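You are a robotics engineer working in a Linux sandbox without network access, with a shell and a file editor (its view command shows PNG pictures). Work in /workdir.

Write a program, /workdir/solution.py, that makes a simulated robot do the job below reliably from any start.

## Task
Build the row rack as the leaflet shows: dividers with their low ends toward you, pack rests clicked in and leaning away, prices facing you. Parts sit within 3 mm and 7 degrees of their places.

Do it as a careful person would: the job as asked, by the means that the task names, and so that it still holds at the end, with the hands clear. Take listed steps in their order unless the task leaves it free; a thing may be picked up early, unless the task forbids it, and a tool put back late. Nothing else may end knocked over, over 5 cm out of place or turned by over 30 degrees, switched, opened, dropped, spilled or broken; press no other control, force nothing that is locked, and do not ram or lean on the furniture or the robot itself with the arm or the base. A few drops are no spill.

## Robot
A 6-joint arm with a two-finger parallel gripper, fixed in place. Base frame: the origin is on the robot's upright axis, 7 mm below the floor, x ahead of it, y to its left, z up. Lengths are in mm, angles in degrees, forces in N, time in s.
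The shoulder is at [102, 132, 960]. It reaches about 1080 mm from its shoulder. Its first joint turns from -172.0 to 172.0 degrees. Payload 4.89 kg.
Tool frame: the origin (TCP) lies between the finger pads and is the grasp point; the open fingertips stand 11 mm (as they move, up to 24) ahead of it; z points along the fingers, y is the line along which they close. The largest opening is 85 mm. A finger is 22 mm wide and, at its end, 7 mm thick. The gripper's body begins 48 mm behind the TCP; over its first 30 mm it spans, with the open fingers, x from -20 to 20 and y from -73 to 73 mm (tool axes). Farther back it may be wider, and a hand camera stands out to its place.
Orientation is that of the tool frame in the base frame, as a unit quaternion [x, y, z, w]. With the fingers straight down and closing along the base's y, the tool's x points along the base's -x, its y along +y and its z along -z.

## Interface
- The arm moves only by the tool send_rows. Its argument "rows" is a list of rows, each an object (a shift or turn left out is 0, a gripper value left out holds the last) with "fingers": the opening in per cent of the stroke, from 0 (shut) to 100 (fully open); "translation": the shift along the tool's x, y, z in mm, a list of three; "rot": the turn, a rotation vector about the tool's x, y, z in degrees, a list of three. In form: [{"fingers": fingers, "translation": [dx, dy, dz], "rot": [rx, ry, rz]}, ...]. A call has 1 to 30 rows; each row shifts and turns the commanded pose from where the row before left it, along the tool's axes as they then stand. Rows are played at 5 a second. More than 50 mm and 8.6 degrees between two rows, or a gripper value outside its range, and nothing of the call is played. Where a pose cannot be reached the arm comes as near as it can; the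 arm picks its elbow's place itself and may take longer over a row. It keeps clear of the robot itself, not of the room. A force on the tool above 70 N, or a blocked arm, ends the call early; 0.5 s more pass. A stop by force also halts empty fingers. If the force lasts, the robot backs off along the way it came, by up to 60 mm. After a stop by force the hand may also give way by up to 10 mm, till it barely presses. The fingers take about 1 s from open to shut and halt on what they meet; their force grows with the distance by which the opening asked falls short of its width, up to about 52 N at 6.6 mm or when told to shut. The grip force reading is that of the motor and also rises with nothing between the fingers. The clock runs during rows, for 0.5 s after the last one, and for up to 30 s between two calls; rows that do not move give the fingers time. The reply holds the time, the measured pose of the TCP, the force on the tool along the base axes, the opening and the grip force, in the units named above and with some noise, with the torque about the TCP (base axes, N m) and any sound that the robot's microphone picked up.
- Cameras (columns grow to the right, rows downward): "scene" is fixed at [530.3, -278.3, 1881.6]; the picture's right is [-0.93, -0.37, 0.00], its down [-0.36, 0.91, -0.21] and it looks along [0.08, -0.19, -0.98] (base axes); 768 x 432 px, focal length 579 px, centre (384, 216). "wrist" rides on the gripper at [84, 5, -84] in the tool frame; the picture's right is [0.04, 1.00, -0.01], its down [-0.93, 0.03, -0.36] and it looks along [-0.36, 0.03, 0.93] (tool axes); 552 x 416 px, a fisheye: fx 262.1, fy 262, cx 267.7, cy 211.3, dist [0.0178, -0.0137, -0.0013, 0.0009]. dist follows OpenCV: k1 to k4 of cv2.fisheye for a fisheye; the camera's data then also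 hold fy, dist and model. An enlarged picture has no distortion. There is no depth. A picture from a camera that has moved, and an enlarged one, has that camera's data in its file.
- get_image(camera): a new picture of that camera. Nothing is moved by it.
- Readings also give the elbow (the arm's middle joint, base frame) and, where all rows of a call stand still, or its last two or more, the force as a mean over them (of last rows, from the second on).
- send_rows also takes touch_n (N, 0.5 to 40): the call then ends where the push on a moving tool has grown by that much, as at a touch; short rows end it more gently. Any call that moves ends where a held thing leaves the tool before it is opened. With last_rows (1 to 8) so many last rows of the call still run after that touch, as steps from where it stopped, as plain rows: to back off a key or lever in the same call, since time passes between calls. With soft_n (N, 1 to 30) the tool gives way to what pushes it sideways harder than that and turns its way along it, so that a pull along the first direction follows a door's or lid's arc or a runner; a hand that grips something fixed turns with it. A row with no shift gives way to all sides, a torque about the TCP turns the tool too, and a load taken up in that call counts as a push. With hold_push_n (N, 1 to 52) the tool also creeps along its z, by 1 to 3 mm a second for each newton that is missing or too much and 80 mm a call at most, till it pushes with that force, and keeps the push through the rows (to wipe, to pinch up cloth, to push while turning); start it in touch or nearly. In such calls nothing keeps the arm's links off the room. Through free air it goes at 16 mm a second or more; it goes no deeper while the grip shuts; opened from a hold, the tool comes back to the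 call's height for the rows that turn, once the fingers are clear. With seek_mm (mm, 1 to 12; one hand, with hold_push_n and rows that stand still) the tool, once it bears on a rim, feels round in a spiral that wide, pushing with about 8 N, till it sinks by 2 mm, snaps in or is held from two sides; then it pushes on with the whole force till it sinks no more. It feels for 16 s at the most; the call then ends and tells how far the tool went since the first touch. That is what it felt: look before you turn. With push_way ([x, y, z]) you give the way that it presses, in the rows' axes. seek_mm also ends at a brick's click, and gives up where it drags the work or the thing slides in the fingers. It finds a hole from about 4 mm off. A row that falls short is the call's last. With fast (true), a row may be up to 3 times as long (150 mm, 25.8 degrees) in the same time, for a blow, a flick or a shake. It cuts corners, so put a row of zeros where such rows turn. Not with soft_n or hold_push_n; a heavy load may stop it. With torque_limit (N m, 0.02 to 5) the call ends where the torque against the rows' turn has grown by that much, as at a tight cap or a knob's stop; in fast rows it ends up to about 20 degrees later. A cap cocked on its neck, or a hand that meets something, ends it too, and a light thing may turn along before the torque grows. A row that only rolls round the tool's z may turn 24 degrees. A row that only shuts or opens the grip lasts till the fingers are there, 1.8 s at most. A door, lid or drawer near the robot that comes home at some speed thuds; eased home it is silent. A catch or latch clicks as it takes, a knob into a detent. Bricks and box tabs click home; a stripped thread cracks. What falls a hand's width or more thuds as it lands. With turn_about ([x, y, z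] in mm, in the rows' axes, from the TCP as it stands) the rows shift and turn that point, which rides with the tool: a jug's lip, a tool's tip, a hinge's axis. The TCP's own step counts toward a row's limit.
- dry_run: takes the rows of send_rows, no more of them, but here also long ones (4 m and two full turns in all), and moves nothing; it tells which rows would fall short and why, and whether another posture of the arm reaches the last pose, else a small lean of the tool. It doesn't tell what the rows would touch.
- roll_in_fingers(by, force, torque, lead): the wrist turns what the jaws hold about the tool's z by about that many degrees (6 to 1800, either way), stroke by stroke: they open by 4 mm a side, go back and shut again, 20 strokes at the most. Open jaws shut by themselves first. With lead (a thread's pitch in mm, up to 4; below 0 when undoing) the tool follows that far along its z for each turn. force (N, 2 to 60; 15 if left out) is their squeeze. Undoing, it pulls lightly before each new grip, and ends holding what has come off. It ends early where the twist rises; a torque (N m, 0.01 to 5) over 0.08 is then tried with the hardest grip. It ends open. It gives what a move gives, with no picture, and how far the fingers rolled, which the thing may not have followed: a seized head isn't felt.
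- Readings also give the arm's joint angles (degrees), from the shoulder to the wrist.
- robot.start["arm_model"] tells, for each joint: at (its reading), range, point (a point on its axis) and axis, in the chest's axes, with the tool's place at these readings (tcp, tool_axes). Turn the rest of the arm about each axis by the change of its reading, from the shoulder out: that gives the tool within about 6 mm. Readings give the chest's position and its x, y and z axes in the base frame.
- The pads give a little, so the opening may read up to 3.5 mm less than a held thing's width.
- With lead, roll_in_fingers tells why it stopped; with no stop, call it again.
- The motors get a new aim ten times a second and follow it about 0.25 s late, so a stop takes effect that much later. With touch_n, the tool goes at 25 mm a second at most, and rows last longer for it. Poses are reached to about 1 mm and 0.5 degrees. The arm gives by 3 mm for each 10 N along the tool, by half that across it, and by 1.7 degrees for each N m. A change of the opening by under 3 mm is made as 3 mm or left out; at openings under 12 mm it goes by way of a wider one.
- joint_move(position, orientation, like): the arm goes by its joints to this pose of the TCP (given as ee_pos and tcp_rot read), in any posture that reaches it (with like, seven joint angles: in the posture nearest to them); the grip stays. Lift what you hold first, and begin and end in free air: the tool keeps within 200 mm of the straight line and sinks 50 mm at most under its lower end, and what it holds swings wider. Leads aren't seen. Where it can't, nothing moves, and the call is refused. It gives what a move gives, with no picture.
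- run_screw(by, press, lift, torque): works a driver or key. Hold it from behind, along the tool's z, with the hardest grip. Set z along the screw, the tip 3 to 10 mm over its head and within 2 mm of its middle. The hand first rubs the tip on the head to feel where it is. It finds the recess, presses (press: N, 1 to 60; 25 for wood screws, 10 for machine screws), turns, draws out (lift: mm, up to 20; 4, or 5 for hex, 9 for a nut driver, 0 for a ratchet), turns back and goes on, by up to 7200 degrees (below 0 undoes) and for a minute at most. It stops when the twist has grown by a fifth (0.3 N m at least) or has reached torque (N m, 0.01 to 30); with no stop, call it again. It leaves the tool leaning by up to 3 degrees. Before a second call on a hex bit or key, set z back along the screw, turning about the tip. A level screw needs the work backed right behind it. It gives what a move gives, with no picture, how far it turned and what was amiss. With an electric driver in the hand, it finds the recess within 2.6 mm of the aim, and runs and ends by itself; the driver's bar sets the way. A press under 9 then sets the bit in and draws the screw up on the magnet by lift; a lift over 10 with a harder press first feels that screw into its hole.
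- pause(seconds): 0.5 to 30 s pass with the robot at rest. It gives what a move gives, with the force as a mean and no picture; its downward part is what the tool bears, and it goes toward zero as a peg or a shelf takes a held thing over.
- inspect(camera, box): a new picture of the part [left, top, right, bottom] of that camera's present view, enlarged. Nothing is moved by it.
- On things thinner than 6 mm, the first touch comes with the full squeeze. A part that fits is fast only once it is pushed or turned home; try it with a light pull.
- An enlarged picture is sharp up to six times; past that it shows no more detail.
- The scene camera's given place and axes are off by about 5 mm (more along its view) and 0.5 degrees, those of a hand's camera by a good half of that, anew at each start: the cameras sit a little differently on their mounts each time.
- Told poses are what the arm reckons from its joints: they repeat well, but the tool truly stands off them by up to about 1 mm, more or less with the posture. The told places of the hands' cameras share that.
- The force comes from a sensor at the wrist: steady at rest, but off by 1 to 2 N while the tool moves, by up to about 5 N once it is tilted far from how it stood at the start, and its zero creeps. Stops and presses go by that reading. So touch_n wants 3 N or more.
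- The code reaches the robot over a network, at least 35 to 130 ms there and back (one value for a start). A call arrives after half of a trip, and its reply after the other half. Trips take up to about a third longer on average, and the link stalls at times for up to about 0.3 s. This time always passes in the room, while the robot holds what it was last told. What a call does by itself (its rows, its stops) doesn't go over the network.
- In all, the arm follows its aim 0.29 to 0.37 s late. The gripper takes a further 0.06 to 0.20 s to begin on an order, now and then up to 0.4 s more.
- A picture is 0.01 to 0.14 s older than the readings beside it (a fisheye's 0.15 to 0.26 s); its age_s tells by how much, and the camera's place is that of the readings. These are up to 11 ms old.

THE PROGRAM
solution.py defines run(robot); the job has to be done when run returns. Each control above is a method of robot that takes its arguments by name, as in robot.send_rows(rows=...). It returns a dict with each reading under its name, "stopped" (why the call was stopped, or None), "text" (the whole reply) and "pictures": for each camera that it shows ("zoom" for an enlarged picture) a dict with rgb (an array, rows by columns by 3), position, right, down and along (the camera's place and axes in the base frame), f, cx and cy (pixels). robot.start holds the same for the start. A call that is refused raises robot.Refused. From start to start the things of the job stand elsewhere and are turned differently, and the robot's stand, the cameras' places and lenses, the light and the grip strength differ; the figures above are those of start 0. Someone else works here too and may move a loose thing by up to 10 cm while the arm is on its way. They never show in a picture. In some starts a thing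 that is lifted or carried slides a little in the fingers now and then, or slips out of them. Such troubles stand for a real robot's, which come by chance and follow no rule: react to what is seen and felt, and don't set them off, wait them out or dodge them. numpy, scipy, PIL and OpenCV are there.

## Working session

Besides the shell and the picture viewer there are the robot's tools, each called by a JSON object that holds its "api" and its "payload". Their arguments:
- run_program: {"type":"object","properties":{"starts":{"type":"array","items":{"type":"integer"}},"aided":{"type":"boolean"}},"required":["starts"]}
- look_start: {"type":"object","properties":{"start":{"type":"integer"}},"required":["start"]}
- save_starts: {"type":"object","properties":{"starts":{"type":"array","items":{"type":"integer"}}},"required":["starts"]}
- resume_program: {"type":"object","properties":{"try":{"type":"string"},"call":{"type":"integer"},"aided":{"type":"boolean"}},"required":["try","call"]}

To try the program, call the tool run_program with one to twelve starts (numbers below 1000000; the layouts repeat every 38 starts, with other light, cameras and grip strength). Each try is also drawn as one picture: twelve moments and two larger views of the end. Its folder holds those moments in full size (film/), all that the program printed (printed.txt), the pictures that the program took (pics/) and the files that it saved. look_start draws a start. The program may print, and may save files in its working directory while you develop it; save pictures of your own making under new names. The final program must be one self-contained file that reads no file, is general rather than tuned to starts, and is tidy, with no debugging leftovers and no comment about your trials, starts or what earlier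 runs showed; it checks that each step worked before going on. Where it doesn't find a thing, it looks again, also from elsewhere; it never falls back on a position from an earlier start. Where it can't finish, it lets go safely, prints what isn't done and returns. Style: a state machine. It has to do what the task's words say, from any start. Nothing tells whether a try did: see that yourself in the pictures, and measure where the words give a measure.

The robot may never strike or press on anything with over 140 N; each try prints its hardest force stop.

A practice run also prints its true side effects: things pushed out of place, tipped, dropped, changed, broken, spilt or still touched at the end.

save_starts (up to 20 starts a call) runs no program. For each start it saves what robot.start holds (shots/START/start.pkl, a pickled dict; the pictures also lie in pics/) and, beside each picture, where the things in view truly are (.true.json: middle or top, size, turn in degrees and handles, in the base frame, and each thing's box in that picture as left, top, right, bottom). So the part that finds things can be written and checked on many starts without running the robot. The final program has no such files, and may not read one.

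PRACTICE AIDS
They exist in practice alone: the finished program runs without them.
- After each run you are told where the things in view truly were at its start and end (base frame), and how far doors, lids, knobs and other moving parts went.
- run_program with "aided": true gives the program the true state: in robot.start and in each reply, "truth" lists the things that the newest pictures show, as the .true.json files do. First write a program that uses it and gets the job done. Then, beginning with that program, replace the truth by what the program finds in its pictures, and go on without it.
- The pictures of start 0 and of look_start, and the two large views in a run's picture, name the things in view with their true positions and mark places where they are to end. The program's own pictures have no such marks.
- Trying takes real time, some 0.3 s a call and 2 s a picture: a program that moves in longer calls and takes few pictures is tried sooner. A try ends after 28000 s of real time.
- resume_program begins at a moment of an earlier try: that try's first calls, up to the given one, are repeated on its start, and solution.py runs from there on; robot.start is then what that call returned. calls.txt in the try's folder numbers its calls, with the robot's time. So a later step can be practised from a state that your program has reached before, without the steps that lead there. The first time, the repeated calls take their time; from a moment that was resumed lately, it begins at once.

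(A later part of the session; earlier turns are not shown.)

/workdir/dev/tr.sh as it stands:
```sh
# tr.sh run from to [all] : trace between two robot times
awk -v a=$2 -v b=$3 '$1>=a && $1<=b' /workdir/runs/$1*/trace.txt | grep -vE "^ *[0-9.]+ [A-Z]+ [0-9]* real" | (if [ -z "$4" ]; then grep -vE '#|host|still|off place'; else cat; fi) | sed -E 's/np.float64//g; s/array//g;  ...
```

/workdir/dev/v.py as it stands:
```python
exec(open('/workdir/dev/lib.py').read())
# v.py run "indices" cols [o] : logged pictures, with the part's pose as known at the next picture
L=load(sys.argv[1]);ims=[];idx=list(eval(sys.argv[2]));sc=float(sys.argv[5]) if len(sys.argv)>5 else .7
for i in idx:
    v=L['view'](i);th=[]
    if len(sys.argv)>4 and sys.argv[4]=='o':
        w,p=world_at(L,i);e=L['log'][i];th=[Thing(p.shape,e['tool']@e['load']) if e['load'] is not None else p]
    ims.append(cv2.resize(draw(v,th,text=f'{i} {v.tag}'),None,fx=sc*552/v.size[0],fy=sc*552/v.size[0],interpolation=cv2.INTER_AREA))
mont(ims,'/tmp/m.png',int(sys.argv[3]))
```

```bash
cd /workdir && ls && ls runs 2>/dev/null | tail -30; wc -l src/*.py; sh dev/tr.sh 040_start114031 0 3100 | cut -c1-150 | head -150
```

```text
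dev
lay.py
mont.py
ortho_all.py
pics
runs
shots
solution.py
src
start0
038_start114011
038_start114018
038_start114019
038_start114021
038_start114030
038_start114036
039_start114000
039_start114003
039_start114006
039_start114008
039_start114010
039_start114012
039_start114013
039_start114014
039_start114015
039_start114016
039_start114017
039_start114023
040_start114020
040_start114022
040_start114025
040_start114026
040_start114027
040_start114028
040_start114029
040_start114031
040_start114032
040_start114033
040_start114035
040_start114037
   227 src/10_geom.py
   195 src/20_arm.py
   292 src/30_vision.py
   162 src/40_kit.py
   232 src/50_world.py
   122 src/60_survey.py
   193 src/65_find.py
    50 src/66_clutter.py
    87 src/67_track.py
   135 src/70_plan.py
   150 src/80_handle.py
   119 src/85_room.py
   254 src/90_job.py
  2218 total
 147.4 hues [-151.81 51.76 111.26]
 147.4 match 0.86 [2, 4, 6, 8] [-257.4 -61.6 -13.2 -0.4 0.8 -90.3] 
 147.4 match 0.81 [2, 4, 6, 8] [-208.2 -61.4 -13.2 0.5 -0.7 -89.5] 
 147.4 match 0.94 [2, 4, 6, 8] [209.6 -62.2 -13.4 0.1 0.1 -89.9] 
 147.4 match 0.91 [2, 4, 6, 8] [257.3 -62.8 -14. -0.5 -0.7 -90.2] 
 147.4 match 0.82 [2, 4, 6, 8] [ -1.6 -162.2 -16.4 0.4 -2.7 2.6] 
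 147.4 match 0.74 [2, 4, 6, 8] [ 132.7 -140.2 -14.7 3.4 1.5 -0. ] 
 147.4 match 0.82 [2, 4, 6, 8] [-119.7 -142.4 -12.5 0.7 0.3 -0.3] 
 147.4 match 0.74 [2, 4, 6, 8] [-173.1 69. 0. 92.8 -28.1 -27.4] 
 147.4 match 0.81 [2, 4, 6, 8] [ 302.4 -204.7 -5.7 87.9 -77.2 -54.6] 
 147.4 match 0.78 [2, 4, 6, 8] [ 283.5 37.2 3. 6.9 -145.7 -102.8] 
 147.4 match 0.41 [2, 4, 6, 8] [378.7 74.9 -6.4 89. -56.1 74.3] 
 147.4 match 0.38 [2, 4, 6, 8] [ 502.7 53.4 -9.1 -39.1 -100.5 98.9] 
 147.4 match 0.35 [2, 4, 6, 8] [ -64.8 -168. -9.8 86.1 -77.6 -69.3] 
 147.4 match 0.81 [2, 4, 6, 8] [ 302.5 -204.7 -5.4 87.9 -77.1 -54.7] 
 147.4 match 0.78 [2, 4, 6, 8] [ 283.5 37.2 3. 6.9 -145.7 -102.8] 
 147.4 match 0.74 [2, 4, 6, 8] [-173.7 70.1 -1.3 91. -26.1 -26.2] 
 189.4 match 0.88 [59, 60, 61] [ 302. -205.3 -5.2 88.3 -76.5 -55.1] 
 189.4 plan 13 grip 280 w 34 cost 36 tilt 48 -> stop [-101. 18. -10.] tilt 61 0.9s
 204.2 took [ 0.7 0. 1. 0. -0.1 0. ]
 215.2 load 0.92 64 in tool [-0.6 -0.2 -0.3 -0. -0.3 -0.1]
 221.2 lower True [-0.2 -1.4 1.6 -0.5 0.1 -0.2]
 236.4 match 0.90 [65, 66, 67] [-100.6 19.3 -8.4 -0.2 0.6 -179.2] 
 236.4 plan 0 grip 621 w 34 cost 0 tilt 0 -> home [-101. 18. -10.] tilt 0 0.3s
 252.2 took [ 0.3 0. 0.1 0. -0.1 0. ]
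 258.9 load 0.89 70 in tool [-0.2 -0.3 0.3 0.1 0.7 -0.1]
 264.6 lower True [ 0.4 -0.1 1.4 -0.2 -0.2 -0. ]
 272.2 click True
 284.4 match 0.88 [71, 72, 73] [-100.6 19. -9.5 0. 0.4 1. ] 
 301.1 match 0.93 [74, 75, 76] [ 283.1 36.7 3.1 5.9 -145.4 -102.7] 
 301.1 plan 0 grip 202 w 34 cost 15 tilt 1 -> stop [ 13. -240. -6.] tilt 0 2.0s
 321.4 took [ 0.1 0. 1.7 0. -0.1 0. ]
 332.2 load 0.91 78 in tool [-0.8 -0.1 -0.2 -0. -0.6 -0.1]
 336.8 lower True [ 0.5 0.8 -0.3 -0.1 -0.4 0.2]
 349.4 match 0.89 [79, 80, 81] [ 12.4 -239.2 -5.6 83.7 83.4 58.4] 
 349.4 plan 10 grip 35 w 34 cost 20 tilt 64 -> stop [ 0. 18. -10.] tilt 45 0.9s
 368.0 took [ 0.1 0. 0.5 0. -0. 0. ]
 377.7 load 0.81 84 in tool [-0.2 -0.1 0.2 0. -0.5 -0.1]
 383.4 lower True [ 0. 0. 2.1 -0.1 0. 0.2]
 395.4 match 0.90 [85, 86, 87] [ 0.5 19. -7.8 0.3 0.2 -178.8] 
 395.4 plan 4 grip 656 w 20 cost 40 tilt 27 -> home [ 0. 18. -10.] tilt 27 0.3s
 409.1 took [ 0.4 0. -0.2 -0. -0.1 -0. ]
 417.6 load 0.60 90 in tool [ 2.1 0.5 -2.4 0.2 -0.4 -0.4]
 422.8 load 0.80 91 in tool [ 1.1 -0.3 -0.2 -0.1 0.3 0.2]
 422.8 load 0.53 92 in tool [ 1.2 0.1 -1.6 -0.1 0.3 0.2]
 432.9 lower True [-0.2 0.8 4. 0. -0. -0.1]
 440.5 click True
 453.5 match 0.93 [93, 94, 95] [ 0.4 18.8 -9.3 0.2 -0.5 -0.6] 
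 464.9 match 0.89 [96, 97, 98] [-172.9 70. 0.2 92. -27.9 -26. ] 
 464.9 drag (32, ([-192.3, 41.2, 33.8]), ([-162.3, 101.2, 32.9]), (42.0)) 66.6s
 537.0 match 0.85 [99, 100, 101] [-165.4 133.8 -0. 106.2 -11.1 -8.1] 
 537.0 drag (46, ([-172.4, 100.4, 34.9]), ([-282.4, 125.4, 26.4]), (-36.0)) 106.1s
 609.7 match 0.10 [102, 103, 104] [-250.2 152.7 -12.4 87.3 -52.8 4.1] 
 635.2 match 0.72 [105, 108, 111] [-169. 139.6 1.4 107.9 -13.4 -13.1] 
 635.2 match 0.79 [105, 108, 111] [-168.6 137.9 -0.4 -19.4 -128.9 106. ] 
 635.2 match 0.72 [105, 108, 111] [-169. 139.5 1.3 107.8 -13.3 -13.2] 
 635.2 match 0.00 [105, 108, 111] [-188.2 274.2 -3.2 108. -4.3 5.5] 
 635.2 match 0.00 [105, 108, 111] [-171.5 290.8 -2.5 86.5 67.3 -80.4] 
 635.2 match 0.00 [105, 108, 111] [-187.7 290.5 -6.8 6.9 123.9 -124.7] 
 635.2 match 0.00 [105, 108, 111] [-168.8 277.7 -7.3 -1.5 -130.7 118.7] 
 635.2 match 0.00 [105, 108, 111] [-187.6 271.5 -8.2 6.7 122.7 -126.2] 
 635.2 match 0.65 [105, 108, 111] [-168.5 137.9 8.3 123.7 -18.8 -10.6] 
 635.2 match 0.35 [105, 108, 111] [-380.8 269. -43.7 -57.8 49.4 -123. ] 
 635.2 match 0.61 [105, 108, 111] [-171.2 137.2 2.9 -9.1 -137.6 93.2] 
 675.3 match 0.90 [114, 115, 116] [-169.4 137.7 0.4 106.4 -16.1 -11.8] 
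 675.3 drag (37, ([-179.4, 105.2, 35.2]), ([-234.4, 115.2, 31.4]), (-42.0)) 68.1s
 741.6 match 0.24 [117, 118, 119] [-197.3 110.8 -12.9 59.2 -58.9 -38.7] 
 768.1 match 0.00 [120, 123, 126] [-172. 151. -9.3 -25.6 -103.2 126.3] 
 768.1 match 0.00 [120, 123, 126] [-173.2 149. -5.4 95.4 -22.2 -13.7] 
 768.1 match 0.00 [120, 123, 126] [-106. 273.5 -11.1 -29.7 -110.4 110.3] 
 768.1 match 0.00 [120, 123, 126] [-164.3 281.8 -17. -6.4 -113. 125.1] 
 768.1 match 0.00 [120, 123, 126] [-107.2 271.5 -6. 106.8 -28.7 -20.3] 
 768.1 match 0.00 [120, 123, 126] [-161.8 280.2 -2.5 112.8 -13.9 -8.1] 
 768.1 match 0.00 [120, 123, 126] [-147.8 207. -11. -87.2 26.8 -26.7] 
 768.1 match 0.00 [120, 123, 126] [-146.5 208.9 -6. 39.1 127.4 89.6] 
 768.1 match 0.59 [120, 123, 126] [-176.6 147.3 -1.2 -4.9 -115.1 102.2] 
 768.1 match 0.33 [120, 123, 126] [-436.7 261.8 -34.2 -92. 43.5 -110.2] 
 768.1 match 0.38 [120, 123, 126] [-499.5 297.8 -45.1 25.5 55.9 -13.4] 
 806.9 match 0.75 [129, 130, 131] [-174.5 144.6 -8.7 -27.5 -104.1 125.7] 
 806.9 plan 7 grip 522 w 34 cost 24 tilt 45 -> home [101. 18. -10.] tilt 35 0.2s
 826.4 took [0.2 0. 0.4 0. 0.2 0. ]
 835.3 load 0.79 134 in tool [-1.2 0. 0.3 0.1 -2.4 -0.1]
 840.1 lower False [ 0.3 -0.6 14.6 -0.1 -0.1 -0. ]
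 842.1 !! PUT: the pack rest did not go in
 846.7 load 0.50 135 in tool [ 5.7 0. 1.5 0. 17.1 0. ]
 846.7 load 0.73 136 in tool [ 4.6 -0.2 0.9 0. 17.1 -0. ]
 852.3 load 0.77 138 in tool [ -3.7 0. -3.4 0.1 -16.1 -0.1]
 858.2 load 0.50 139 in tool [1.4 0. 0.7 0. 0.1 0. ]
 858.2 load 0.74 140 in tool [-0. -0.2 0.3 -0. 0.2 0. ]
 868.1 lower False [-0.3 0.1 14. 0.2 -0.1 -0.1]
 870.1 !! PUT: the pack rest did not go in
 895.1 load 0.48 144 in tool [ 5.3 0.1 3.4 -0. 3.9 0.1]
 895.1 load 0.69 145 in tool [ 4.7 0.2 2.4 -0.1 3.9 0.2]
 900.9 load 0.78 147 in tool [ -0.8 -0.1 0.3 0. -14.9 -0.1]
 906.6 load 0.48 148 in tool [ 5.3 0. 1.3 -0. 4.3 0. ]
 906.6 load 0.68 149 in tool [ 4.7 -0. 0.7 0. 4.3 0. ]
 915.7 lower False [-0.2 0. 18.2 -0.4 0.1 0.1]
 917.9 !! PUT: the pack rest did not go in
 927.3 !! RETHINK: the part slipped out of the fingers
 935.0 match 0.19 [152, 153, 154] [ 92.5 21.2 -16. -4.1 3.2 1.1] 
 960.2 match 0.55 [155, 158, 161] [149. 123.7 -5.3 -84.3 -59.1 79. ] 
 960.2 match 0.73 [155, 158, 161] [149.9 126.6 -0.9 68.7 -89.7 -42.6] 
 960.2 match 0.51 [155, 158, 161] [ 150.4 126.1 -4.8 126. -32.6 -103.3] 
 960.2 match 0.73 [155, 158, 161] [150. 126.7 -1. 68.7 -89.7 -42.5] 
 960.2 match 0.52 [155, 158, 161] [ 149.2 129.1 -7.9 118.3 -22.1 -101.4] 
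 960.2 match 0.00 [155, 158, 161] [150.2 126.4 -12.5 -62.9 -63.5 65.3] 
 960.2 match 0.47 [155, 158, 161] [148.4 130.2 -3.4 17.9 -88.3 25.6] 
 960.2 match 0.73 [155, 158, 161] [150. 126.7 -1. 68.7 -89.6 -42.6] 
 960.2 match 0.54 [155, 158, 161] [156.3 121.3 -10. -56.2 -77.1 55.7] 
 960.2 match 0.00 [155, 158, 161] [-176.2 59.7 21.4 43.1 -136.3 63.5] 
 960.2 match 0.52 [155, 158, 161] [385.1 33.7 -18.5 -63.4 22.9 44.5] 
1000.9 match 0.93 [164, 165, 166] [149.6 126.3 0.1 67.8 -90.3 -41.9] 
1000.9 drag (4, ([115.9, 124.2, 37.9]), ([125.9, 119.2, 36.2]), (-0.0)) 73.2s
1051.9 match 0.91 [167, 168, 169] [153.4 127.3 -0.2 68. -89.8 -42.6] 
1051.9 drag (3, ([119.7, 125.3, 37.6]), ([124.7, 120.3, 36.5]), (-0.0)) 69.2s
1104.2 match 0.90 [170, 171, 172] [157.7 128.5 -0.3 68.9 -89.4 -43.1] 
1104.2 drag (3, ([124.1, 126.4, 37.3]), ([124.1, 121.4, 36.3]), (-6.0)) 71.1s
1154.9 match 0.90 [173, 174, 175] [157.6 128.1 0.1 69.7 -89.7 -43.9] 
1154.9 drag (3, ([123.9, 126.3, 37.4]), ([123.9, 121.3, 36.8]), (6.0)) 68.1s
1212.7 match 0.88 [176, 177, 178] [157.8 129.2 -1.2 69.4 -88.9 -43.2] 
1212.7 drag (3, ([124.1, 126.9, 36.4]), ([124.1, 121.9, 36.4]), (-6.0)) 69.3s
1267.5 match 0.88 [179, 180, 181] [157.2 129.2 -0.7 69.2 -89.3 -43.3] 
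1267.5 drag (3, ([123.6, 127.1, 36.8]), ([123.6, 122.1, 36.5]), (-6.0)) 69.5s
1318.9 match 0.88 [182, 183, 184] [157.3 129.5 -0.8 69.5 -88.8 -42.9] 
1318.9 drag (3, ([123.6, 127. , 36.8]), ([123.6, 122. , 36.4]), (-6.0)) 68.2s
1375.7 match 0.94 [185, 186, 187] [157.8 130. -0.4 70.8 -89. -44.9] 
1375.7 drag (3, ([124.2, 128.1, 36.8]), ([124.2, 123.1, 36.7]), (6.0)) 65.3s
1433.4 match 0.89 [188, 189, 190] [157.8 131.5 -0.9 71.4 -88.1 -44.1] 
1433.4 drag (3, ([124.2, 129. , 36.3]), ([124.2, 119. , 35.9]), (-0.0)) 64.1s
1484.1 match 0.21 [191, 192, 193] [159.5 120.2 -2.3 64.8 -91.6 -41.6] 
1511.3 match 0.00 [194, 197, 200] [160.3 135.2 -5.1 84. -82.9 -59. ] 
1511.3 match 0.00 [194, 197, 200] [161.2 135.1 -11.4 -68.3 -68.8 70. ] 
1511.3 match 0.46 [194, 197, 200] [157.8 130.1 1.1 80.7 -82.7 -58.4] 
1511.3 match 0.00 [194, 197, 200] [160.4 133.8 -5.2 -59.2 -74.8 68.6] 
1511.3 match 0.00 [194, 197, 200] [149.7 133.4 -6.6 86.2 -75.6 -67.2] 
1511.3 match 0.00 [194, 197, 200] [ 161. 132.4 -11.5 -120.6 18.6 124.9] 
1511.3 match 0.00 [194, 197, 200] [ 144.1 269.8 -11. -18.6 117.8 -117.6] 
1511.3 match 0.00 [194, 197, 200] [ 151.7 251.2 -11. -18.6 117.8 -117.6] 
1511.3 match 0.46 [194, 197, 200] [ 158.4 130.7 -3. 128.9 -26.7 -111.4] 
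1511.3 match 0.48 [194, 197, 200] [ 406.8 137. -16.5 3.9 -104.5 96.4] 
1511.3 match 0.00 [194, 197, 200] [501.7 182.7 10.3 78.5 -32.9 -55.7] 
1552.0 match 0.25 [203, 204, 205] [401.9 124.4 -22.4 96.1 1.5 -47.2] 
1567.2 match 0.00 [206, 207, 208] [159.8 134.5 -5. 83.2 -83.9 -58.3] 
1578.6 match 0.56 [209, 210, 211] [158.2 133.1 -3.3 127.7 -35.4 -94.3] 
1578.6 drag (7, ([124.7, 130.7, 39.2]), ([144.7, 120.8, 41.6]), (-0.0)) 53.0s
1634.6 match 0.37 [212, 213, 214] [189.2 136.3 -5.8 -19.6 -78. 44.2] 
1664.0 match 0.00 [215, 218, 221] [116.5 321. -6. 108.7 17.2 12. ] 
1664.0 match 0.00 [215, 218, 221] [ 115.8 323.2 -11. -18.6 117.8 -117.6] 
1664.0 match 0.00 [215, 218, 221] [121.2 302.6 -6. 108.7 17.2 12. ] 
1664.0 match 0.00 [215, 218, 221] [ 120.5 304.8 -11. -18.6 117.8 -117.6] 
```

```bash
cd /workdir && cat src/90_job.py src/85_room.py
```

```text
# --------------------------------------------------------------------------- the job, as a state machine

MOST_ROUNDS = 3          # of looking for the kit, and of checking the finished rack
MOST_MISSES = 4          # mishaps with a part in the hand, after which it is put aside
MOST_TRIES = 30          # takes and mishaps after which a part is given up
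TOLERANCE = (2.6, 5.5)   # how far off its home, in mm and degrees, a part may be seen


class State(enum.Enum):
    SURVEY = enum.auto()     # find the base and the board, calibrate the cameras
    STOCK = enum.auto()      # read the leaflet, find the parts, map what else stands about
    CHOOSE = enum.auto()     # name the next part
    LOCATE = enum.auto()     # measure where it is
    SEARCH = enum.auto()     # look for it if it isn't where it was
    JUDGE = enum.auto()      # tell whether it sits in a home of its
    PLAN = enum.auto()       # choose a grip and a place, or a drag
    DRAG = enum.auto()       # slide it to where it can be taken
    SLIDE = enum.auto()      # slide the base out of its way, or back again
    TAKE = enum.auto()       # lift it
    PUT = enum.auto()        # set it into its home, or down on its way there
    RETHINK = enum.auto()    # after a failed put: measure the grip anew and choose a place anew
    ASIDE = enum.auto()      # where that doesn't help: put it on the table
    WITHDRAW = enum.auto()   # where the arm finds no way: rise by feel and draw back
    INSPECT = enum.auto()    # check the whole rack
    FINISH = enum.auto()     # tell what isn't done, empty the hand and draw it back
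    DONE = enum.auto()


def sits_in(part, T, home, leeway=1.0):
    """Whether a part seen at pose T is in a home; it can't truly be lower than the home's floor."""
    off = shift(*-part.shape.middle) @ inverse(home.T) @ T @ shift(*part.shape.middle)
    off[2, 3] = max(off[2, 3], off[2, 3] / 3)
    return np.all(np.divide(gap(np.eye(4), off), TOLERANCE) < leeway)


class Builder:
    """Each state is the method of its name, which gives the next state or raises Trouble."""

    def __init__(self, robot):
        self.arm = Arm(robot)
        self.eyes = Eyes(robot, self.arm)
        self.mover = Mover(self.arm, self.eyes)
        self.world = self.part = self.match = self.hop = self.track = None
        self.views, self.failed_looks, self.misses, self.inspections = [], 0, 0, 0
        self.slides = []   # the poses that the base is yet to be slid to, the next one last

    def run(self):
        state = State.SURVEY
        while state is not State.DONE:
            try:
                state = getattr(self, state.name.lower())()
            except Trouble as trouble:
                print(f"{state.name}: {trouble}")
                state = self.after(state, trouble)

    def after(self, state, trouble):
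        """The state to go on with after a trouble."""
        if state in (State.SURVEY, State.STOCK):
            self.failed_looks += 1
            return State.SURVEY if self.failed_looks < MOST_ROUNDS else State.FINISH
        if state in (State.INSPECT, State.FINISH):
            return State(state.value + 1)
        if state is State.SLIDE:
            return State.CHOOSE
        self.part.tries, self.misses = self.part.tries + 1, self.misses + 1
        if isinstance(trouble, Blocked):   # what was mapped right beside the part may be the part itself
            off = self.part.shape.distance(apply(inverse(self.part.T), self.world.clutter))
            self.world.clutter, self.part.blocked = self.world.clutter[off > 20], self.part.blocked + 1
        if isinstance(trouble, Dropped):
            self.part.T, self.part.last_spot, self.mover.load = None, self.arm.tool[:3, 3], None
            self.part.haunts = [T for T in (self.match.T, self.hop.place.T) if np.hypot(*(T - self.arm.tool)[:2, 3]) < 70]
        return State.WITHDRAW if isinstance(trouble, Stuck) and state is not State.WITHDRAW else self.go_on()

    def go_on(self):
        if not self.mover.load:
            return State.CHOOSE
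        if self.misses <= MOST_MISSES:
            return State.RETHINK
        return State.ASIDE if self.misses <= 2 * MOST_MISSES else State.FINISH

    def survey(self):
        self.mover.park()
        self.world, self.views = survey(self.mover, self.eyes, 25 * self.failed_looks)
        return State.STOCK

    def stock(self):
        world, reliefs = self.world, overviews(self.mover, self.eyes, 25 * self.failed_looks)
        views = [*self.views[1:], *(relief.view for relief in reliefs), *scene_tiles(self.mover, self.eyes)]
        place_leaflet(world, views)
        world.parts = kit_parts(world, self.arm, read_leaflet(world, views))
        take_stock(views, world, np.vstack([relief.points for relief in reliefs]))
        world.clutter = clutter_in(world, reliefs)
        return State.CHOOSE

    def choose(self):
        left = [part for part in self.world.parts if not part.home and part.tries < MOST_TRIES and part.blocked < 5]
        steps = [part.kind for part in left]
        self.part = min(left, key=lambda part: (part.blocked > 2, steps.index(part.kind), part.blocked > 1), default=None)
        if self.part:
            return State.LOCATE
        if self.slides and all(part.home for part in self.world.parts):
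            return State.SLIDE
        return State.INSPECT if self.inspections < MOST_ROUNDS else State.FINISH

    def locate(self):
        part, self.match = self.part, Match()
        if part.T is not None:
            part.last_spot, part.haunts = part.middle, [part.T]
        return State.JUDGE if self.check(part.haunts) > SURE else State.SEARCH

    def check(self, guesses):
        """Looks closely at guessed poses till the part is surely found; gives the best score so far."""
        for guess in guesses:
            if self.match.score <= SURE:
                self.match = best_of([self.match, look_closely(self.mover, self.eyes, self.part, guess)])
        return self.match.score

    def search(self):
        part, self.part.T, self.part.price_seen = self.part, None, False
        if part.last_spot is not None and self.check(candidates_near(self.mover, self.eyes, part, part.last_spot)) > SEEN:
            return State.JUDGE
        if self.check(candidates_anywhere(self.mover, self.eyes, part)) > SEEN:
            return State.JUDGE
        part.tries += MOST_TRIES // 2
        raise Trouble(f"a {part.kind.name} is nowhere to be seen")

    def judge(self):
        part, world, views = self.part, self.world, self.match.views
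        part.T = self.match.T
        world.clutter = unexplained(world, world.clutter)
        if part.kind.name != "pack rest" and part.kind.lies(part.T):
            lying = world.terrain(but=part).settled(part.kind, part.T)
            part.T = lying if np.all(np.less(gap(lying, part.T), (3, 5))) else part.T
        if part.kind.name == "fence":
            turn_by_price(views, world, part)
        home = min(part.homes, key=lambda place: gap(place.T, part.T)[0])
        if gap(home.T, part.T)[0] < 15 and track_host(views, self.mover, world.base, 12) and sits_in(part, part.T, home):
            if part.kind.name == "fence" and not part.price_seen:
                raise Trouble("the price on the fence is not to be seen")
            if part.kind.name != "pack rest" or part.clicked:
                part.home = home
        return State.CHOOSE if part.home else State.PLAN

    def plan(self):
        part, world = self.part, self.world
        self.hop = plan_hop(self.arm, world, part)
        if self.hop.cost > AWKWARD and part.kind.lies(part.T):
            if not self.slides and self.handle() and hemmed_in(world, part):
                self.slides = [world.base.T, world.base.T @ shift(y=SLIDE_BACK)]
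                return State.SLIDE
            self.track = plan_drag(self.arm, world, part, self.hop.cost - 20)
            if self.track is not None:
                return State.DRAG
        if self.hop.place is None:
            raise Blocked(f"there is no way to take the {part.kind.name} home")
        return State.TAKE

    def drag(self):
        part = self.part
        drag(self.mover, self.track)
        part.T, part.tries = self.track[-1] @ inverse(self.track[0]) @ part.T, part.tries + 1
        part.T = self.world.terrain(but=part).settled(part.kind, shift(z=20) @ part.T)
        part.drag_aims.append(part.T)
        return State.CHOOSE

    def handle(self):
        """The fitted pack rest that is nearest to the middle of the base."""
        rests = [part for part in self.world.parts if part.home and part.clicked]
        return min(rests, key=lambda part: abs(part.home.local[0, 3]), default=None)

    def slide(self):
        slide_base(self.mover, self.handle(), self.slides.pop())
        find_hosts(self.mover, self.eyes)
        return State.CHOOSE

    def take(self):
        part, (_, tool, grip, _) = self.part, self.hop
        part.tries += 1
        self.arm.bad_poses.append(tool)
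        self.mover.travel([shift(*HOVER * way_out(tool)) @ tool], part.kind.widths[grip] + CLEARANCE)
        if not still_there(self.eyes.zoom("wrist", part.corners), self.world, part):
            raise Trouble(f"the {part.kind.name} is no longer where it was")
        try:
            take(self.mover, part, tool, grip)
        except Trouble:
            if not self.mover.load:
                let_go(self.mover, part)
            raise
        self.arm.bad_poses.pop()
        part.clicked, part.drag_aims, self.misses = False, [], 0
        return State.PUT

    def put(self):
        arm, mover, part, place = self.arm, self.mover, self.part, self.hop.place
        bring_over(mover, self.eyes, part, place)
        free, arm.heard = arm.force, ""
        if not lower(mover, place):
            arm.nudge(HOVER * place.up, 10)
            arm.settle_aim()
            raise Trouble(f"the {part.kind.name} did not go in")
        clicked = part.kind.name == "pack rest" and place in part.homes and click_in(arm, place, free)
        arm.ease(free)
        let_go(mover, part)
        part.clicked = clicked and "pop" not in arm.heard
        return State.CHOOSE

    def rethink(self):
        part, grip = self.part, self.hop.grip
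        self.arm.bad_poses.append(self.hop.place.T @ part.kind.grips[grip])
        if self.misses > 1:
            find_hosts(self.mover, self.eyes)
        show_load(self.mover, self.eyes, part)
        takes = np.where(np.arange(len(part.kind.grips)) == grip, 0, np.inf)
        place = ways_home(self.arm, self.world, part, takes)[1][grip]
        if place is None:
            return State.ASIDE
        self.hop = self.hop._replace(place=place)
        return State.PUT

    def aside(self):
        set_aside(self.mover, self.part, self.hop.tool)
        return State.CHOOSE

    def withdraw(self):
        self.arm.nudge(50 * Z + 20 * unit(self.arm.kinematics.origin - self.arm.tool[:3, 3]), touch_n=8)
        self.mover.park()
        return self.go_on()

    def inspect(self):
        world, self.inspections = self.world, self.inspections + 1
        views = views_of(self.mover, self.eyes, world.base.corners, 330, 50, 3)
        if not track_host(views, self.mover, world.base, 12):
            find_hosts(self.mover, self.eyes)
        fitted = [part for part in world.parts if part.home]
        for part in fitted:
            match = best_match(views, world, part, [part.T @ turn(X * lean) for lean in (-3, 0, 3)])
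            if match.score < SEEN or not sits_in(part, match.T, part.home, 1.4):
                part.home = None
        return State.FINISH if all(part.home for part in fitted) else State.CHOOSE

    def finish(self):
        parts = self.world.parts if self.world else []
        missing = [part.kind.name for part in parts if not part.home] if parts else ["any part"]
        print("Not fitted: " + ", ".join(missing) if missing else "The rack is built.")
        if self.mover.load:
            self.aside()
        self.mover.park()
        return State.DONE


def run(robot):
    Builder(robot).run()


# --------------------------------------------------------------------------- making room to take a part

AWKWARD = 42.0          # a take that costs more than this is worth a drag
DRAG_STEP = (5, 5, 6)   # mm along the board's axes, and degrees
DRAG_OPENING = 16.0
SLIDE_BACK = 40.0       # how far the base makes way for a part that has fallen in front of it


def top_of(kind, T):
    """Where fingertips that come down over a part's centre meet it."""
    points, centre = apply(T, kind.bulk), apply(T, kind.centre)
    return np.array([*centre[:2], points[np.hypot(*(points - centre)[:, :2].T) < 18, 2].max()])


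def can_press(arm, terrain, tools):
    """At which tool poses the arm and the nearly shut hand have room."""
    q, spare = arm.kinematics.solve(tools)
    good, hand = (spare > 1) & terrain.clears_links(arm.kinematics.spheres(q)), arm.hand(DRAG_OPENING)
    for points, level in ((hand.finger_points, 1), (hand.body_points, BODY_LEVEL)):
        good[good] = terrain.above(apply(tools[good], points), level).min(axis=1) > 1
    return good


def upsets(terrain, kind, T):
    """Whether a part that has been slid to pose T tips over or drops there."""
    return np.any(np.greater(gap(terrain.settled(kind, T), T), (4, 6)))


def drags(arm, world, part):
    """Where pressing fingertips can slide a lying part, the nearest first: the effort, the part's pose, the tool's track.

    A track ends soon after the part tips over or drops off a ledge, since it has to be measured anew there."""
    kind, terrain = part.kind, world.terrain(but=part)
    pivot = pose(world.board.T[:3, :3], top_of(kind, part.T))
    tools = np.array([pivot @ turn(Z * yaw) @ frame(X, -Z) @ turn(Y * tilt)
                      @ shift(np.sign(tilt) * PAD / 2, 0, -tip_ahead(DRAG_OPENING))
                      for tilt in (0, -30, 30, -55, 55) for yaw in range(0, 360, 30)])
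    tools = tools[can_press(arm, terrain, tools) & can_press(arm, terrain, shift(z=HOVER + 20) @ tools)]
    queue, seen = [(0, (0, 0, 0), part.T, tools[:10, None], None)], {(0, 0, 0)}
    while queue and len(seen) < 9000:
        effort, cell, T, tracks, end = heapq.heappop(queue)
        if any(cell):
            yield effort, T, tracks[0, :end]
        caught = np.sum(terrain.above(apply(T, kind.bulk), 1) < -LEDGE)
        for axis, sign in itertools.product(range(3), (-1, 1)):
            step = sign * DRAG_STEP[axis] * np.eye(3)[axis]
            after, about = tuple(np.add(cell, step)), pivot @ shift(*cell[:2])
            motion = about @ (turn(step) if axis == 2 else shift(*step)) @ inverse(about)
            if after in seen or np.sum(terrain.above(apply(motion @ T, kind.bulk), 1) < -LEDGE) > caught:
                continue
            seen.add(after)
            lying, upset = terrain.settled(kind, motion @ T), upsets(terrain, kind, motion @ T)
            rise = top_of(kind, lying)[2] - top_of(kind, T)[2]
            tools = shift(z=rise) @ motion @ tracks[:, -1]
            longer = np.concatenate([tracks, tools[:, None]], axis=1)[can_press(arm, terrain, tools)]
            if len(longer) and kind.lies(lying):
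                more = (2 if axis == 2 else 1) + 8 * upset + 3 * max(rise, 0)
                heapq.heappush(queue, (effort + more, after, lying, longer, end or (len(longer[0]) + 1 if upset else None)))


def plan_drag(arm, world, part, to_beat):
    """The tool's track that brings a part to where it is the least awkward to take, if that beats a given cost."""
    terrain, best = world.terrain(but=part), None
    onward = ways_home(arm, world, part, np.full(len(part.kind.grips), 1e6))[0]
    for effort, T, track in drags(arm, world, part):
        if 0.5 * effort + 5 > to_beat:
            break
        in_vain = [np.linalg.norm(apply(T - aim, part.shape.corners), axis=1).mean() for aim in part.drag_aims]
        cost = 0.5 * effort + 12 * ramp(np.array(in_vain), 30, 10).sum()
        cost += grip_costs(arm, terrain, part.kind, T, np.isfinite(onward) & (cost < to_beat)).min()
        if cost < to_beat and not any(upsets(terrain, part.kind, shift(*off) @ T) for off in disc(6, 6)):
            to_beat, best = cost - 3, track
    return best


def drag(mover, track):
    """Sets the fingertips down on a part and slides it along, pressing all the way."""
    arm = mover.arm
    mover.travel([shift(z=HOVER) @ track[0]], DRAG_OPENING)
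    touched = arm.line(shift(z=-20) @ track[0], 4, touch_n=4)
    if touched:
        level = [arm.aim @ inverse(track[0]) @ shift(z=track[0][2, 3] - T[2, 3]) @ T for T in track]
        poses = [level[0]] * 4 + [blend(a, b, share) for a, b in zip(level, level[1:]) for share in (0.5, 1)]
        arm.follow(poses, hold_push_n=7, push_way=(-Z @ arm.aim[:3, :3]).tolist())
    arm.nudge(HOVER * Z, 10)
    arm.settle_aim()
    if not touched:
        raise Trouble("the fingertips did not meet the part")


def hemmed_in(world, part):
    """Whether a part lies between the base and the fences' holder, with room behind the base to slide it back."""
    x, y, _ = apply(inverse(world.base.T), part.middle) / world.scale
    behind = apply(world.base.T, world.scale * grid(range(-162, 163, 3), range(72, 64 + int(SLIDE_BACK), 3), [-12]))
    return abs(x) < 190 and -140 < y < -50 and world.terrain().above(behind, 2).min() > 0


def slide_base(mover, handle, goal):
    """Slides the base to a pose by one of its pack rests."""
    arm, world, kind = mover.arm, mover.world, handle.kind
    motion, tools = goal @ inverse(world.base.T), handle.T @ kind.grips
    in_reach = arm.kinematics.solve(shift(z=HOVER) @ motion @ tools)[1] > 1
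    costs = grip_costs(arm, world.terrain(but=handle), kind, handle.T, in_reach) + kind.costs
    if np.isinf(costs).all():
        raise Trouble("there is no way to take hold of the base")
    grip = np.argmin(costs)
    mover.travel([shift(*HOVER * way_out(tools[grip])) @ tools[grip]], kind.widths[grip] + CLEARANCE)
    try:
        close_on(arm, kind, tools[grip], grip)
        end, free, arm.heard = motion @ arm.aim, arm.force, ""
        if arm.line(end, 3, touch_n=20):
            arm.ease(free)
        world.move(world.base, shift(*(arm.aim - end)[:2, 3]) @ goal)
    finally:
        let_go(mover, handle)
    if "pop" in arm.heard:
        handle.home, handle.clicked = None, False
```

```bash
cd /workdir && python dev/v.py 040_start114031 "96,97,114,115,129,130,134,135,136" 3; ls runs/040_start114031 | head -20
```

```text
calls.txt
film
film.png
log.pkl
pics
pics.bin
printed.txt
solution.py
trace.txt
```

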